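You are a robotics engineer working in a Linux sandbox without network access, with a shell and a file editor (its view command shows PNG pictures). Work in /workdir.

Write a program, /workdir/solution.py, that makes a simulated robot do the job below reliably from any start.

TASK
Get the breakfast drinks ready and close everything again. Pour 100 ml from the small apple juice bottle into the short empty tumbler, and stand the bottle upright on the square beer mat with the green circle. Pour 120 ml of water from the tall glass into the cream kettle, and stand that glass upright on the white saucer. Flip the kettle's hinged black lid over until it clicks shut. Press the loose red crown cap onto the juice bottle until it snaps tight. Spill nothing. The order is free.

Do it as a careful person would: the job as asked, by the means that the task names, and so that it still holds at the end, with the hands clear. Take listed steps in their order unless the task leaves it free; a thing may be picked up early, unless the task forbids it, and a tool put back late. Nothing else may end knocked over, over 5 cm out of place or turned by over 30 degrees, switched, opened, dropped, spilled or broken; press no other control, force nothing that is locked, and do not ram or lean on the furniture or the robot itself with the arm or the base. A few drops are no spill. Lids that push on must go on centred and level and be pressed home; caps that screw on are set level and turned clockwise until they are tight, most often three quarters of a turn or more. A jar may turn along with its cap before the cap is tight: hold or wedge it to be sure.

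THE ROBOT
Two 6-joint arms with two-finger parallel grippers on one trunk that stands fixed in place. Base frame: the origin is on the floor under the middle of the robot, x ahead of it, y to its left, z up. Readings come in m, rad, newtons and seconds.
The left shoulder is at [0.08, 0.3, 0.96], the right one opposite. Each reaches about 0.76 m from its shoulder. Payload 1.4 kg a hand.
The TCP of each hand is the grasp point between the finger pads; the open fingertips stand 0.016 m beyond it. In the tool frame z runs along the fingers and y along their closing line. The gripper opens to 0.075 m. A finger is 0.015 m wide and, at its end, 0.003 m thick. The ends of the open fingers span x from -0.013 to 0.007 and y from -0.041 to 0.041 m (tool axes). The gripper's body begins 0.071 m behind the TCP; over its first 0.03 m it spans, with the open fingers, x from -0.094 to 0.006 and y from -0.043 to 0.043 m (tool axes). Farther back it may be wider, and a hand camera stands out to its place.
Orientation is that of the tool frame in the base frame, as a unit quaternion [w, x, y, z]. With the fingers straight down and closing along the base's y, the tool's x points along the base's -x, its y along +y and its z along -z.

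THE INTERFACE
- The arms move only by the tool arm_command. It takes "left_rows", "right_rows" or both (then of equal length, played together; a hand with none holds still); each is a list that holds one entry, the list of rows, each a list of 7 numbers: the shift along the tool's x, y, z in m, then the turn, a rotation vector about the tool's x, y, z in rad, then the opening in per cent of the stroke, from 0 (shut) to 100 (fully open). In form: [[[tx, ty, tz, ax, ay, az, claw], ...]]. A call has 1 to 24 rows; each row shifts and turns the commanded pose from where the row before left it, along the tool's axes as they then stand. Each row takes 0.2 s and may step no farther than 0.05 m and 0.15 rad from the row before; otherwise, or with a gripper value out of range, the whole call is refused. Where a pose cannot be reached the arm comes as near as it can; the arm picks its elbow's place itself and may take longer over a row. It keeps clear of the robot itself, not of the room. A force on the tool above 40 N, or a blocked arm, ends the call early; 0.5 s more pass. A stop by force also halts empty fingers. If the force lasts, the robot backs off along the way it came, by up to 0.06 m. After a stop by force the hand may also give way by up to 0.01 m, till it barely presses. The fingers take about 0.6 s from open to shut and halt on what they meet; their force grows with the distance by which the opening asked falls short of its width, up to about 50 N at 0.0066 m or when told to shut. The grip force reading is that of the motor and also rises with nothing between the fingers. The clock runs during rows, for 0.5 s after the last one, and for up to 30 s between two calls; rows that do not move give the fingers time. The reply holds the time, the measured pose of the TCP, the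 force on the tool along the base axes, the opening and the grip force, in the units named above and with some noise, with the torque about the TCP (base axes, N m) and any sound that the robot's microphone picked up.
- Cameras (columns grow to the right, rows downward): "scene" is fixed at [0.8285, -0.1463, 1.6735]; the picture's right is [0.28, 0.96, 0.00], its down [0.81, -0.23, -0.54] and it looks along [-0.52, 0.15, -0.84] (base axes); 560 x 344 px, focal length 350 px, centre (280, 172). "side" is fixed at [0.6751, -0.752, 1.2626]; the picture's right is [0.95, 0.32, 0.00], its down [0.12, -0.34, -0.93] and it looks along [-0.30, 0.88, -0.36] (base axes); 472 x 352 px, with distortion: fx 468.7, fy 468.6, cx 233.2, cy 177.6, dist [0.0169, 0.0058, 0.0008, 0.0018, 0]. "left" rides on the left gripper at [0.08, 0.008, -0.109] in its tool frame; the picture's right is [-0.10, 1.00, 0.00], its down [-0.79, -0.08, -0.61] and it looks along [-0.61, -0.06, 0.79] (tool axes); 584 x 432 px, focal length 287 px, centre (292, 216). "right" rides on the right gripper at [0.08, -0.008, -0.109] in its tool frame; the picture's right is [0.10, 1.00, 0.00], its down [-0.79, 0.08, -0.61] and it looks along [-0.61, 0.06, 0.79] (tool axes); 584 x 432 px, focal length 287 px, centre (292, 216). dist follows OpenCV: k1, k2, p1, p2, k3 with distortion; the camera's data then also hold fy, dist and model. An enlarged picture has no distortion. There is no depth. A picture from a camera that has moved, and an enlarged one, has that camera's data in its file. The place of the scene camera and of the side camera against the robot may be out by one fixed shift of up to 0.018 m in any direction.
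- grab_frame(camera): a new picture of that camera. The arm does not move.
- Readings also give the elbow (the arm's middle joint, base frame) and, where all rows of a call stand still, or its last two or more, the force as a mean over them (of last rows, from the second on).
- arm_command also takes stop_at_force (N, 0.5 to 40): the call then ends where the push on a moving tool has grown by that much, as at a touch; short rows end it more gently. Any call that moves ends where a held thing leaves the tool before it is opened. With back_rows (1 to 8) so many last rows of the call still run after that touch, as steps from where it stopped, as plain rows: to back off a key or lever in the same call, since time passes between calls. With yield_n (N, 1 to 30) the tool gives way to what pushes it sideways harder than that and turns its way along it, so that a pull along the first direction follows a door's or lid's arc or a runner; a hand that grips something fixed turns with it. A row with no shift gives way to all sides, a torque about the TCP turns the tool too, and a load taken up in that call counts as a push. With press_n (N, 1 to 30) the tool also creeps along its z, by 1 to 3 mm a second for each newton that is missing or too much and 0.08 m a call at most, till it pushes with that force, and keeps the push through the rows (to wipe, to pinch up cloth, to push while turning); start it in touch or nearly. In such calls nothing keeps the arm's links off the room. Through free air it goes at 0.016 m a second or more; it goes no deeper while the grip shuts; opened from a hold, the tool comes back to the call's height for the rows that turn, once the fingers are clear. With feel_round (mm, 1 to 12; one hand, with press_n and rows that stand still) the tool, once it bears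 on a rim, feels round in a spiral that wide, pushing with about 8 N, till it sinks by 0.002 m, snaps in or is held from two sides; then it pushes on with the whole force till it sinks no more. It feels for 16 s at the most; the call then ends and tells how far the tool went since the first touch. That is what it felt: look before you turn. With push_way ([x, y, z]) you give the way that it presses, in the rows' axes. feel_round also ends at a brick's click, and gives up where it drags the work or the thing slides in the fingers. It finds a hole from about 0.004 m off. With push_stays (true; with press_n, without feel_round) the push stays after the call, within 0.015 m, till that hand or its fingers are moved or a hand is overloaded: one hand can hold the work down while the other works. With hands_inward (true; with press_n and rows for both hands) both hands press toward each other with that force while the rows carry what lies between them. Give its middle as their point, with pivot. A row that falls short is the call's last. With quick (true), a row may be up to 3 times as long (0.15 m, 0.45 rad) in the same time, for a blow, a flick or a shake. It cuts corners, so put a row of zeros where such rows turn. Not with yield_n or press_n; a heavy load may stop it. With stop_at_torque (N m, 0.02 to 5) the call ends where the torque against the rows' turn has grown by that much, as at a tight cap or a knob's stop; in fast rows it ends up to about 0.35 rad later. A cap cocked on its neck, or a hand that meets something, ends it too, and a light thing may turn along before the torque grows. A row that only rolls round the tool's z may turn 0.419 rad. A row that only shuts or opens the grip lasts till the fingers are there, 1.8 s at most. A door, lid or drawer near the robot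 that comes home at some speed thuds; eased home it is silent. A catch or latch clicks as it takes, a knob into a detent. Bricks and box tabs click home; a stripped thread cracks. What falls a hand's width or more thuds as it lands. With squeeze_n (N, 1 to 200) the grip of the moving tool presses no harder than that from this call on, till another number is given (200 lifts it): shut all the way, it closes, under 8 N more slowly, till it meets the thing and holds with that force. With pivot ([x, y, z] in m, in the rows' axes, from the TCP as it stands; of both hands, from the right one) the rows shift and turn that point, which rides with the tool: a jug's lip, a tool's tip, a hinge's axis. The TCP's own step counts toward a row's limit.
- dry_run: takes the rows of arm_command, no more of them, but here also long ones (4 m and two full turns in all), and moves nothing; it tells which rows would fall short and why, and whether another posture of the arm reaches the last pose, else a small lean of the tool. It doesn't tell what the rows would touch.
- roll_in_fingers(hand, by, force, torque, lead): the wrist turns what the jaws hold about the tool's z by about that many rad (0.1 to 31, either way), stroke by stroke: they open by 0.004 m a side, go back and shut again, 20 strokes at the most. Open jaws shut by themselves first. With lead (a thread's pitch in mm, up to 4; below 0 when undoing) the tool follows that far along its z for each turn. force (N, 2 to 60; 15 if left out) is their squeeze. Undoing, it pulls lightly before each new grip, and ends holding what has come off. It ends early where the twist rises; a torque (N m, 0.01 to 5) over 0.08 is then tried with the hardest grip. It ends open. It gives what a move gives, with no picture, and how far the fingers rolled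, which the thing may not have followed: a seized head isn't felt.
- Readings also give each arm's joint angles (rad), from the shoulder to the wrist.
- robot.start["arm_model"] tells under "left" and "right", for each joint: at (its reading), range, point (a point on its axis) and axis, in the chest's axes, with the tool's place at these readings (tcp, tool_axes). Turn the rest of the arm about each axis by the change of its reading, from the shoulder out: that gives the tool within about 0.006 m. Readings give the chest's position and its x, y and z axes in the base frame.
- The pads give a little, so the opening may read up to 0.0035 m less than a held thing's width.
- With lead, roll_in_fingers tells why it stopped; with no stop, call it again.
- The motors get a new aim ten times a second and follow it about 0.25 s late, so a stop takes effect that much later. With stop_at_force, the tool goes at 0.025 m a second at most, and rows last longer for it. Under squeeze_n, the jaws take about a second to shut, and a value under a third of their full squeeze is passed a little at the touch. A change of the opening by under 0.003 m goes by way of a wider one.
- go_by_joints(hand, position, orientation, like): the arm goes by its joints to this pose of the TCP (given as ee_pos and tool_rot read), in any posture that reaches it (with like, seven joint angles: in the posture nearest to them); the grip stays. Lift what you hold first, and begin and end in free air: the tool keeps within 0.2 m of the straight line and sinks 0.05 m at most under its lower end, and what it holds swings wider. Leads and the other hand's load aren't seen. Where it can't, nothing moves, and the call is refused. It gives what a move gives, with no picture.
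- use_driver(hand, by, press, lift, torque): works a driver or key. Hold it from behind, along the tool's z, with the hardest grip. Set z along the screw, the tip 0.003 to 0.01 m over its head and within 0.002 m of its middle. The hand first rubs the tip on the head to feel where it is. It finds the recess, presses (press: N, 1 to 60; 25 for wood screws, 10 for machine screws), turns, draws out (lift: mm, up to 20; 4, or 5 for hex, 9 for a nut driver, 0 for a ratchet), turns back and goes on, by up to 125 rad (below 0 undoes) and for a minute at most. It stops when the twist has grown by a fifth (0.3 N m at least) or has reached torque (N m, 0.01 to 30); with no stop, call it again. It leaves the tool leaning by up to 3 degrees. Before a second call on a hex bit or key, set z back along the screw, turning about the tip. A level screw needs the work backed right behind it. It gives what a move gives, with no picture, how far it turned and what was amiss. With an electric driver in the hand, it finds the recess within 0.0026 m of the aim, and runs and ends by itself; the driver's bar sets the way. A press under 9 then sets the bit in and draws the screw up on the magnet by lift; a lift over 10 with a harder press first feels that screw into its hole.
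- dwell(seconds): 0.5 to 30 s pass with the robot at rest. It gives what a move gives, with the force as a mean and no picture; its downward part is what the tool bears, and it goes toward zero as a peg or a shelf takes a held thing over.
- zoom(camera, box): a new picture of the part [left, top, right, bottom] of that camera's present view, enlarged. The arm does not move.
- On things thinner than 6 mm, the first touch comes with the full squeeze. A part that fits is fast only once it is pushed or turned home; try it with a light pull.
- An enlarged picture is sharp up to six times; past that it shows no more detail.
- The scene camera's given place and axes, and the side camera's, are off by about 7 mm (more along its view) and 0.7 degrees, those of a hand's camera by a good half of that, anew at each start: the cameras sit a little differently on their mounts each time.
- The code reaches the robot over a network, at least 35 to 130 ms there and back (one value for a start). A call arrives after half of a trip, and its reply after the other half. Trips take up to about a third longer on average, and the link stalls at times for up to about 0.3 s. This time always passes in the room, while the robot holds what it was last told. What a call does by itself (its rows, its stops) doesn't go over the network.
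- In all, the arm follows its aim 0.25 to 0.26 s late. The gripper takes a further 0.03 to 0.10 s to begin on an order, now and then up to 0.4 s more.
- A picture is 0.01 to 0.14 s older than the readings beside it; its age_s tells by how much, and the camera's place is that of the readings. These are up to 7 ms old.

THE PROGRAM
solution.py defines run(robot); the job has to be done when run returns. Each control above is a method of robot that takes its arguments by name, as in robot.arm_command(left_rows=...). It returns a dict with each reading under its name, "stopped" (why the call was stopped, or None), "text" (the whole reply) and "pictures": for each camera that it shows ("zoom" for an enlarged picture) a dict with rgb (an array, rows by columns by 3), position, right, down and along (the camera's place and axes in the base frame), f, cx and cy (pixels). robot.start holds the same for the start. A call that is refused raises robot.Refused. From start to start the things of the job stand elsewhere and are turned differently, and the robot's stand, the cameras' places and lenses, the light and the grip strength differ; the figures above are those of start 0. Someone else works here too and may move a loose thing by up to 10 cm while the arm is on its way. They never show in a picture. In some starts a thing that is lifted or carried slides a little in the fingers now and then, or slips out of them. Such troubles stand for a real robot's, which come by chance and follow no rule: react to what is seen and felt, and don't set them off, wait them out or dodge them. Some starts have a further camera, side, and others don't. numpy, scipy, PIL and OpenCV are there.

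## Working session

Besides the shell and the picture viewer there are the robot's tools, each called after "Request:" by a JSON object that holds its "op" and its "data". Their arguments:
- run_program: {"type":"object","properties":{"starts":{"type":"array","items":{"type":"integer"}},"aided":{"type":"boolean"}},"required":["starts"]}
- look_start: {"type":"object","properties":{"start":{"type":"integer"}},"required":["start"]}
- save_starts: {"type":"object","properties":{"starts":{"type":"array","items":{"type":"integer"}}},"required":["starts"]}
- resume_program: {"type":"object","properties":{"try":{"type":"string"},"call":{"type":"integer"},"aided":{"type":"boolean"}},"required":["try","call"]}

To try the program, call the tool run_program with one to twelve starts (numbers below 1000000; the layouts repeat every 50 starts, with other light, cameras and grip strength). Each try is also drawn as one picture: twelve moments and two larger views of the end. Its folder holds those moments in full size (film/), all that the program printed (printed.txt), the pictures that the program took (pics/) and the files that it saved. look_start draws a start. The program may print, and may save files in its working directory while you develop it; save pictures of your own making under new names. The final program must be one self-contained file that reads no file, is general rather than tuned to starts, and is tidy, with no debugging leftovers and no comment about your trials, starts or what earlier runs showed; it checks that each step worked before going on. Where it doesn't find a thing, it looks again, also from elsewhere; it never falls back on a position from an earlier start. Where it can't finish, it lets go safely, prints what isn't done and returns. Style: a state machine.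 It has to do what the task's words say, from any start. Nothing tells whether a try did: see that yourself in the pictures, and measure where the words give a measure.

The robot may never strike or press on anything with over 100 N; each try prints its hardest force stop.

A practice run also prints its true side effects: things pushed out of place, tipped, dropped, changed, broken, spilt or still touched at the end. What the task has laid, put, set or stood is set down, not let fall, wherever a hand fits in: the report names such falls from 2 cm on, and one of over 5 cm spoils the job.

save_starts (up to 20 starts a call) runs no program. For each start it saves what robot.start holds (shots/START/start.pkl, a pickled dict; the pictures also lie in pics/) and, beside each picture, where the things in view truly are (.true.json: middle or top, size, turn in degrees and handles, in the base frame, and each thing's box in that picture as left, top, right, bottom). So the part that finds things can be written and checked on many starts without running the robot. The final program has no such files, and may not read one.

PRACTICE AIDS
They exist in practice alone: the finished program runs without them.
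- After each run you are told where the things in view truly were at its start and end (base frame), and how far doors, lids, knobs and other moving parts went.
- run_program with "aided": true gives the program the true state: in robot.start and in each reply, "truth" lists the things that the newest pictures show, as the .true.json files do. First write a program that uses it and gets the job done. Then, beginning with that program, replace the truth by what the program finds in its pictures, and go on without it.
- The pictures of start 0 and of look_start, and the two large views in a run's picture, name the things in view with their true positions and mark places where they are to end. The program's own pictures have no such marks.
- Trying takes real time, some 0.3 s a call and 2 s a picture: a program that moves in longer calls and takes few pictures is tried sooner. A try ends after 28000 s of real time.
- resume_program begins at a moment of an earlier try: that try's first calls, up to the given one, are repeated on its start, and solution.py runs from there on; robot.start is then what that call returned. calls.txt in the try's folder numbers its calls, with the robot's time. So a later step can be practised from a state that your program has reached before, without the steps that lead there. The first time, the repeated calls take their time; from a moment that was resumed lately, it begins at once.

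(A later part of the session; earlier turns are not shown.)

```bash
cd /workdir; ls; ls src tools; wc -l src/*; cat src/a_geometry.py
```

```text
__pycache__
old
pics
runs
shots
solution.py
src
start0
tools
view
src:
a_geometry.py
b_things.py
c_planning.py
d_arm.py
dev.py
devbase.py
e_views.py
exp1.py
exp10.py
exp11.py
exp2.py
exp3.py
exp4.py
exp5.py
exp6.py
exp7.py
exp8.py
exp9.py
exp_arm.py
kin.py

tools:
build.sh
capfit.py
capfit2.py
fric.py
lib.py
mont.py
overlay.py
plantest.py
pnp.py
pnp2.py
runio.py
sfm.py
sfm2.py
survey_design.py
track.py
truth.py
  178 src/a_geometry.py
   95 src/b_things.py
  261 src/c_planning.py
  130 src/d_arm.py
   45 src/dev.py
   52 src/devbase.py
  119 src/e_views.py
   44 src/exp1.py
   34 src/exp10.py
   34 src/exp11.py
   24 src/exp2.py
   15 src/exp3.py
   45 src/exp4.py
   65 src/exp5.py
   11 src/exp6.py
   32 src/exp7.py
   21 src/exp8.py
   43 src/exp9.py
   60 src/exp_arm.py
   60 src/kin.py
 1368 total
import itertools

import cv2
import numpy as np
from scipy import ndimage
from scipy.spatial.transform import Rotation

# ---------------------------------------------------------------------------------------------------------------
# Poses are 4 x 4 matrices in the base frame; most helpers also take stacks of them.
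# ---------------------------------------------------------------------------------------------------------------

UP = np.array([0.0, 0.0, 1.0])
TABLE_Z = 0.746
rad = np.radians


def unit(v):
    v = np.asarray(v, float)
    return v / np.maximum(np.linalg.norm(v, axis=-1, keepdims=True), 1e-12)


def heading(angle):
    angle = np.asarray(angle, float)
    return np.stack([np.cos(angle), np.sin(angle), np.zeros_like(angle)], -1)


def bearing(v):
    return np.arctan2(v[..., 1], v[..., 0])


def wrap(angle):
    return (angle + np.pi) % (2 * np.pi) - np.pi


def rot(vector):
    vector = np.asarray(vector, float)
    return Rotation.from_rotvec(vector.reshape(-1, 3)).as_matrix().reshape(vector.shape + (3,))


def rotvec(matrix):
    return Rotation.from_matrix(matrix.reshape(-1, 3, 3)).as_rotvec().reshape(matrix.shape[:-1])


def rot_about(axis, angle):
    """Rotation about the coordinate axis 0, 1 or 2."""
    angle = np.asarray(angle, float)
    out = np.zeros(angle.shape + (3, 3))
    i, j = (axis + 1) % 3, (axis + 2) % 3
    out[..., axis, axis] = 1
    out[..., i, i] = out[..., j, j] = np.cos(angle)
    out[..., j, i] = np.sin(angle)
    out[..., i, j] = -np.sin(angle)
    return out


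def pose(place=(0, 0, 0), axes=np.eye(3)):
    place = np.asarray(place, float)
    out = np.zeros(np.broadcast_shapes(place.shape[:-1], axes.shape[:-2]) + (4, 4))
    out[..., :3, :3], out[..., :3, 3], out[..., 3, 3] = axes, place, 1
    return out


def shifted(frame, by):
    return pose(frame[..., :3, 3] + by, frame[..., :3, :3])


def apply(frame, points):
    """Points (n, 3) given in a frame, or in each of a stack of frames, in the parent's axes."""
    return np.asarray(points, float) @ np.swapaxes(frame[..., :3, :3], -1, -2) + frame[..., None, :3, 3]


def tool_axes(yaw, pitch, roll=0.0):
    """Tool axes with the fingers pointing along yaw and by pitch below the horizon."""
    return rot_about(2, yaw) @ rot_about(1, np.asarray(pitch) + np.pi / 2) @ rot_about(2, roll)


def gap_between(a, b):
    """Distance and angle between poses."""
    cosine = ((a[..., :3, :3] * b[..., :3, :3]).sum((-1, -2)) - 1) / 2
    return np.linalg.norm(a[..., :3, 3] - b[..., :3, 3], axis=-1), np.arccos(np.clip(cosine, -1, 1))


def blend(a, b, share):
    share = np.asarray(share, float)[..., None]
    turn = rotvec(np.swapaxes(a[..., :3, :3], -1, -2) @ b[..., :3, :3])
    return pose(a[..., :3, 3] + share * (b[..., :3, 3] - a[..., :3, 3]), a[..., :3, :3] @ rot(share * turn))


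def densify(path, step=0.02, turn=0.12):
    out = [np.asarray(path[:1])]
    for a, b in zip(path[:-1], path[1:]):
        distance, angle = gap_between(a, b)
        count = max(1, int(np.ceil(max(distance / step, angle / turn))))
        out.append(blend(a, b, np.arange(1, count + 1) / count))
    return np.concatenate(out)


# ---------------------------------------------------------------------------------------------------------------
# The arms. Angles: base yaw, shoulder, elbow, wrist pitch, wrist yaw, roll, with the same signs for both arms.
# ---------------------------------------------------------------------------------------------------------------

SIDE = {"left": 1.0, "right": -1.0}
UPPER_ARM, FOREARM, FOREARM_BEND, WRIST_LINK = 0.264, 0.2522, 0.2402, 0.074
WRIST_TO_TCP = np.array([0.044, 0.0, 0.1663])
JOINT_LOW = np.array([-1.9, -1.536, 0.035, -1.536, -1.536, -2.06])
JOINT_HIGH = np.array([1.9, 2.06, 3.05, 1.536, 1.536, 2.06])
STROKE = 0.075
FINGER_END = 0.016
FINGER_BALLS = np.array([[-0.002, 0.001, 0.008, 0.009], [-0.006, 0.003, -0.008, 0.012], [-0.010, 0.006, -0.028, 0.017],
                         [-0.010, 0.011, -0.055, 0.019], [-0.040, 0.010, -0.056, 0.018], [-0.076, 0.009, -0.069, 0.019]])
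BODY_BALLS = np.array([[x, y, -0.085, 0.018] for x in (-0.011, -0.044, -0.077) for y in (-0.028, 0.0, 0.028)]
                      + [[-0.044, 0, z, 0.033] for z in (-0.115, -0.145, -0.175)]
                      + [[x, 0, -0.123, 0.011] for x in (0.0, 0.02, 0.04, 0.06)] + [[0.083, 0, -0.121, 0.022]])
WRIST_BALLS = np.array([[-0.066, 0, 0.07, 0.046], [-0.03, 0, 0.03, 0.036], [0, 0, 0, 0.046]])


class Chain:
    """The links of one arm. offsets: by how much each joint truly stands beyond its motor's angle."""

    def __init__(self, hand, offsets=np.zeros(6), shift=np.zeros(3)):
        self.base, self.offsets = np.array([0.06, 0.3 * SIDE[hand], 0.96]) + shift, offsets

    def solve(self, tool):
        """Motor angles for tool poses, and the slack (rad) to the nearest limit, below zero where out of reach."""
        axes = tool[..., :3, :3]
        wrist = tool[..., :3, 3] - axes @ WRIST_TO_TCP - self.base
        yaw, radius = bearing(wrist), np.hypot(wrist[..., 0], wrist[..., 1])
        local = rot_about(2, -yaw) @ axes
        sideways = np.arcsin(np.clip(local[..., 1, 2], -1, 1))
        pitch = np.pi / 2 + np.arctan2(-local[..., 2, 2], local[..., 0, 2])
        pitch = np.where(pitch < -0.5, pitch + 2 * np.pi, pitch)
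        out, up = radius - 0.02 - WRIST_LINK * np.sin(pitch), wrist[..., 2] - WRIST_LINK * np.cos(pitch)
        cosine = (out ** 2 + up ** 2 - UPPER_ARM ** 2 - FOREARM ** 2) / (2 * UPPER_ARM * FOREARM)
        bend = np.arccos(np.clip(cosine, -1, 1))
        shoulder = np.arctan2(out, up) - np.arctan2(FOREARM * np.sin(bend), UPPER_ARM + FOREARM * np.cos(bend))
        elbow = bend + FOREARM_BEND
        roll = bearing((rot_about(0, sideways) @ rot_about(1, -pitch) @ local)[..., :, 0])
        joints = np.stack([yaw, shoulder, elbow, pitch - shoulder - elbow, sideways, roll], -1) - self.offsets
        slack = np.minimum(joints - JOINT_LOW, JOINT_HIGH - joints).min(-1)
        return joints, np.minimum.reduce([slack, (0.97 - cosine) * 2, (radius - 0.07) * 5, 1.4 - np.abs(sideways)])

    def joints(self, tool):
        return self.solve(tool)[0]

    def links(self, joints):
        """Shoulder and elbow places, the frame of the wrist link, and the tool pose."""
        joints = joints + self.offsets
        plane = rot_about(2, joints[..., 0])
        upper, fore, pitch = np.moveaxis(np.cumsum(joints[..., 1:4], -1), -1, 0)
        shoulder = self.base + 0.02 * plane[..., 0]
        elbow = shoulder + UPPER_ARM * (plane @ rot_about(1, upper))[..., 2]
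        wrist = pose(elbow + FOREARM * (plane @ rot_about(1, fore - FOREARM_BEND))[..., 2], plane @ rot_about(1, pitch))
        axes = wrist[..., :3, :3] @ rot_about(0, -joints[..., 4]) @ rot_about(2, joints[..., 5])
        tcp = wrist[..., :3, 3] + WRIST_LINK * wrist[..., :3, 2] + axes @ WRIST_TO_TCP
        return shoulder, elbow, wrist, pose(tcp, axes)

    def tool(self, joints):
        return self.links(joints)[3]

    def lever_arms(self, joints, point):
        """How fast a point on the tool rises with each joint."""
        nudged = joints[..., None, :] + 1e-4 * np.vstack([np.zeros(6), np.eye(6)])
        heights = apply(self.tool(nudged), [point])[..., 0, 2]
        return (heights[..., 1:] - heights[..., :1]) / 1e-4

    def balls(self, joints, on_tool):
        """Centres and radii of the balls that cover what rides on the tool, the wrist, the forearm and the elbow."""
        _, elbow, wrist, tool = self.links(joints)
        shares = np.linspace(0, 0.8, 5)[:, None]
        forearm = elbow[..., None, :] * (1 - shares) + wrist[..., None, :3, 3] * shares
        centres = np.concatenate([apply(tool, on_tool[:, :3]), apply(wrist, WRIST_BALLS[:, :3]), forearm], -2)
        return centres, np.concatenate([on_tool[:, 3], WRIST_BALLS[:, 3], np.full(len(shares), 0.052)])


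def hand_balls(width=STROKE):
    """Balls (x, y, z, radius) in the tool frame that cover the hand; the fingers come first, from their tips on."""
    finger = FINGER_BALLS + [0, width / 2, 0, 0]
    return np.vstack([np.stack([finger, finger * [1, -1, 1, 1]], 1).reshape(-1, 4), BODY_BALLS])
```

```bash
cd /workdir; cat src/d_arm.py; cat src/b_things.py
```

```text
# ---------------------------------------------------------------------------------------------------------------
# Driving an arm. Its joints are springs with friction, so each command leads the goal by the sag that the load will
# cause and by the drag of each joint that has to move.
# ---------------------------------------------------------------------------------------------------------------

SAG = 1 / np.array([80.0, 80.0, 80.0, 10.0, 10.0, 10.0])
FLEX = np.array([0.001, 0.001, 0.001, 0.006, 0.012, 0.012])
DRAG = rad([0.17, 0.5, 0.27, 0.2, 0.27, 0.24])
ROW_TIME, ROW_STEP, ROW_TURN, MOST_ROWS = 0.2, 0.048, 0.145, 24
PARKED = {"left": rad([37, -39, 130, 62, 1, 3]), "right": rad([-37, -39, 130, 62, -1, -3])}


class Arm:
    """goal and tool: where the tool should be and where it truly is; aim and reading: the same as the robot has them."""

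    def __init__(self, robot, hand):
        self.robot, self.hand = robot, hand
        self.chain = self.nominal = Chain(hand)
        self.claw, self.trim, self.sense = 100.0, np.zeros(6), np.zeros(6)
        self.held, self.grip = None, None
        self.weight, self.load_point = 0.0, np.zeros(3)
        self.take(robot.start)
        self.goal = self.aim = self.reading

    def take(self, reply):
        w, x, y, z = reply[self.hand + "_tool_rot"]
        self.reading = pose(reply[self.hand + "_ee_pos"], Rotation.from_quat([x, y, z, w]).as_matrix())
        self.motors, self.width, self.reply = self.nominal.joints(self.reading), reply[self.hand + "_width"], reply

    @property
    def tool(self):
        return self.chain.tool(self.motors - self.weight * FLEX * self.chain.lever_arms(self.motors, self.load_point))

    def use(self, chain):
        self.goal, self.chain = chain.tool(self.chain.joints(self.goal)), chain

    def balls(self):
        return hand_balls(self.width)

    def load(self):
        return balls_in_hand(self.held, self.grip) if self.held in VESSELS else NO_BALLS

    def aims_for(self, goals, weights):
        joints = self.chain.joints(goals)
        lead = self.trim + np.reshape(weights, (-1, 1)) * self.chain.lever_arms(joints, self.load_point) * (SAG + FLEX)
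        for row, move in zip(lead, np.diff(joints, axis=0, prepend=self.chain.joints(self.goal)[None])):
            self.sense = np.clip(self.sense + move / 0.0005, -1, 1)
            row += DRAG * self.sense
        return self.nominal.tool(np.clip(joints + lead, JOINT_LOW, JOINT_HIGH))

    def send(self, aims, **options):
        aims = densify(np.concatenate([[self.aim], aims]), ROW_STEP, ROW_TURN)
        for first in range(1, len(aims), MOST_ROWS):
            part = aims[first - 1:first + MOST_ROWS]
            steps = np.linalg.inv(part[:-1]) @ part[1:]
            rows = np.column_stack([steps[:, :3, 3], rotvec(steps[:, :3, :3]), np.full(len(steps), self.claw)])
            reply = self.robot.arm_command(**{self.hand + "_rows": [rows.tolist()]}, **options)
            self.take(reply)
            self.aim = part[-1]
            if reply["stopped"] and self.weight > 0 and "blocked" in reply["stopped"]:
                self.anchor()
            elif reply["stopped"]:
                self.goal, self.aim = self.tool, self.reading
                break
        return reply

    def anchor(self):
        """Tells the robot the aim outright, since rows only say how it changes."""
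        x, y, z, w = Rotation.from_matrix(self.aim[:3, :3]).as_quat().tolist()
        self.take(self.robot.go_by_joints(hand=self.hand, position=self.aim[:3, 3].tolist(), orientation=[w, x, y, z]))

    def play(self, goals, weights=None, **options):
        """One call with a row for each goal."""
        weights = np.full(len(goals), self.weight) if weights is None else weights
        aims = self.aims_for(np.array(goals), weights)
        self.goal, self.weight = goals[-1], weights[-1]
        return self.send(aims, **options)

    def follow(self, path, speed=0.2, spin=0.6, weight=None, **options):
        """Goes smoothly from the present goal through the poses, while the load changes to the given weight."""
        path = np.concatenate([[self.goal], path])
        first, last = self.weight, self.weight if weight is None else weight
        distance, angle = gap_between(path[:-1], path[1:])
        marks = np.r_[0, np.cumsum(np.maximum(distance / speed, angle / spin) / ROW_TIME + 1e-6)]
        marks *= max(1, abs(last - first) / marks[-1])
        calls = int(np.ceil(marks[-1] / 21))
        length = marks[-1] / calls
        count = int(np.ceil(length)) + (2 if length > 1.5 else 0)
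        ease = np.minimum(1, np.minimum(np.arange(1, count + 1), np.arange(count, 0, -1)) / 3)
        for call in range(calls):
            done = length * (call + np.cumsum(ease) / ease.sum())
            at = np.interp(done, marks, np.arange(len(path)))
            index = np.minimum(at.astype(int), len(path) - 2)
            reply = self.play(blend(path[index], path[index + 1], at - index),
                              first + (last - first) * done / marks[-1], **options)
            if reply["stopped"] and "blocked" not in reply["stopped"]:
                break
        return reply

    def swing_to(self, joints):
        """Goes to these motor angles with all joints turning evenly."""
        return self.follow(self.chain.tool(np.linspace(self.chain.joints(self.goal), joints, 20)[1:]), spin=0.68)

    def error(self):
        return np.r_[self.goal[:3, 3] - self.tool[:3, 3], rotvec(self.goal[:3, :3] @ self.tool[:3, :3].T)]

    def rebase(self):
        """Takes the present pose as the goal; the trim takes up what friction does not explain."""
        lag = self.trim + DRAG * self.sense + self.chain.joints(self.goal) - self.chain.joints(self.tool)
        self.trim = np.clip(self.trim, lag - DRAG, lag + DRAG)
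        self.sense, self.goal = (lag - self.trim) / DRAG, self.tool

    def settle(self, within=0.002, tries=4):
        goal = self.goal
        for _ in range(tries):
            error = self.error()
            say('    settle', (error[:3] * 1e3).round(1), np.degrees(error[3:]).round(1))
            if np.linalg.norm(error[:3]) < within and np.linalg.norm(error[3:]) < 0.012:
                break
            self.rebase()
            self.play([goal] * 2)

    def rest(self):
        self.take(self.robot.dwell(seconds=0.5))

    def open_to(self, claw, **options):
        self.claw = claw
        return self.send([self.aim] * 4, **options)


# ---------------------------------------------------------------------------------------------------------------
# The things on the table. Profiles are rows of (height, radius); a thing's place is the middle of its foot.
# ---------------------------------------------------------------------------------------------------------------

class Vessel:
    """A body of revolution that holds liquid."""

    def __init__(self, outer, inner):
        self.outer, self.inner = np.array(outer), np.array(inner)
        self.height, self.mouth = self.outer[-1]
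        self.radius = self.outer[:, 1].max()
        self.levels = np.linspace(self.inner[0, 0], self.height, 300)
        self.bores = np.interp(self.levels, *self.inner.T)
        self.slice_ml = 1e6 * (self.levels[1] - self.levels[0])

    def outer_radius(self, height):
        return np.interp(height, *self.outer.T)

    def bore(self, height):
        return np.interp(height, *self.inner.T)

    def volume(self, level):
        """Millilitres in the upright vessel when filled to this height above its foot."""
        areas = np.pi * self.bores ** 2
        return np.interp(level, self.levels, (np.cumsum(areas) - areas / 2 - areas[0] / 2) * self.slice_ml)

    def level_of(self, volume):
        return np.interp(volume, self.volume(self.levels), self.levels)

    def tilt_keeping(self, volume):
        """The tilt at which just this many millilitres stay inside."""
        tilts = rad(np.linspace(110, 5, 211))[:, None]
        cut = np.clip((self.bores[-1] - (self.height - self.levels) / np.tan(tilts)) / self.bores, -1, 1)
        kept = (self.bores ** 2 * (np.arccos(cut) - cut * np.sqrt(1 - cut ** 2))).sum(1) * self.slice_ml
        return float(np.interp(volume, kept, tilts[:, 0]))

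    def balls(self):
        """Balls (x, y, z, radius) that cover the vessel: along its axis and round its foot and mouth."""
        heights = np.linspace(0.028, self.height - self.mouth, 6)
        core = np.column_stack([0 * heights, 0 * heights, heights, self.outer_radius(heights)])
        ring = heading(np.arange(8) * np.pi / 4)
        edges = [np.column_stack([ring * (r - 0.006) + UP * h, np.full(8, 0.007)])
                 for h, r in ((0.006, self.outer[1, 1]), (self.height - 0.006, self.mouth))]
        return np.vstack([core] + edges)


VESSELS = {
    "bottle": Vessel([(0, 0.025), (0.004, 0.0278), (0.097, 0.0278), (0.12, 0.0235), (0.14, 0.0178), (0.158, 0.013),
                      (0.19, 0.0125)],
                     [(0.006, 0.0252), (0.097, 0.0252), (0.12, 0.021), (0.14, 0.0152), (0.158, 0.0104), (0.19, 0.0098)]),
    "glass": Vessel([(0, 0.0275), (0.002, 0.0286), (0.15, 0.0304)], [(0.0135, 0.0265), (0.15, 0.0282)]),
    "tumbler": Vessel([(0, 0.0337), (0.002, 0.0349), (0.088, 0.0392)], [(0.015, 0.033), (0.088, 0.0367)]),
    "kettle": Vessel([(0, 0.076), (0.016, 0.078), (0.196, 0.06)], [(0.02, 0.075), (0.196, 0.057)]),
}
MAT_SIDE, MAT_HEIGHT, MAT_CIRCLE = 0.095, 0.003, 0.036
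SAUCER_RADIUS, SAUCER_HEIGHT, SAUCER_FLOOR = 0.06, 0.014, 0.005
CAP_RADIUS, CAP_HEIGHT = 0.0148, 0.008
LID_OPEN, LID_RADIUS, LID_MIDDLE, LID_TOP, LID_THICKNESS = rad(82), 0.056, 0.0575, 0.006, 0.012
LID_HINGE = np.array([0.0615, 0.0, 0.199])
LID_KNOB = np.array([-0.0745, 0.0, 0.02])
SWITCH = 0.111 * heading(rad(-60)) + 0.022 * UP


def lid_frame(kettle, angle):
    """Frame at the hinge, z out of the lid's top, the lid along -x. The kettle's own x points to its handle."""
    return kettle @ pose(LID_HINGE, rot_about(1, angle))


def posts_of(name, frame, lid_angle):
    """Upright rounded cylinders (x, y, radius, bottom, top, padding) that cover a thing."""
    x, y, z = frame[:3, 3]
    if name == "bottle":
        steps = [(0.028, 0.11), (0.025, 0.128), (0.021, 0.145), (0.016, 0.194)]
    elif name == "kettle":
        steps = [(0.078, 0.06), (0.073, 0.12), (0.067, 0.16), (0.063, 0.196)]
    elif name in VESSELS:
        steps = [(VESSELS[name].radius, VESSELS[name].height)]
    else:
        steps = {"saucer": [(SAUCER_RADIUS, SAUCER_HEIGHT)], "cap": [(CAP_RADIUS, CAP_HEIGHT)], "mat": []}[name]
    posts = [[x, y, radius, z, z + top, 0] for radius, top in steps]
    if name == "kettle":
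        parts = apply(frame, [[0.125, 0, 0], [0.1, 0, 0], [0.078, 0, 0], [-0.06, 0, 0], SWITCH])
        spans = [(0.014, 0.04, 0.19), (0.014, 0.03, 0.197), (0.014, 0.03, 0.197), (0.019, 0.16, 0.196), (0.022, 0, 0.035)]
        posts += [[p[0], p[1], radius, z + low, z + top, 0] for p, (radius, low, top) in zip(parts, spans)]
        if lid_angle is not None:
            posts += lid_posts(frame, lid_angle)
    return posts


def lid_posts(kettle, angle):
    ring = np.vstack([0.046 * heading(np.arange(14) * np.pi / 7), 0.022 * heading(np.arange(6) * np.pi / 3)])
    points = apply(lid_frame(kettle, angle), np.vstack([ring - [LID_MIDDLE, 0, 0], LID_KNOB]))
    return [[x, y, 0, z, z, 0.011] for x, y, z in points]
```

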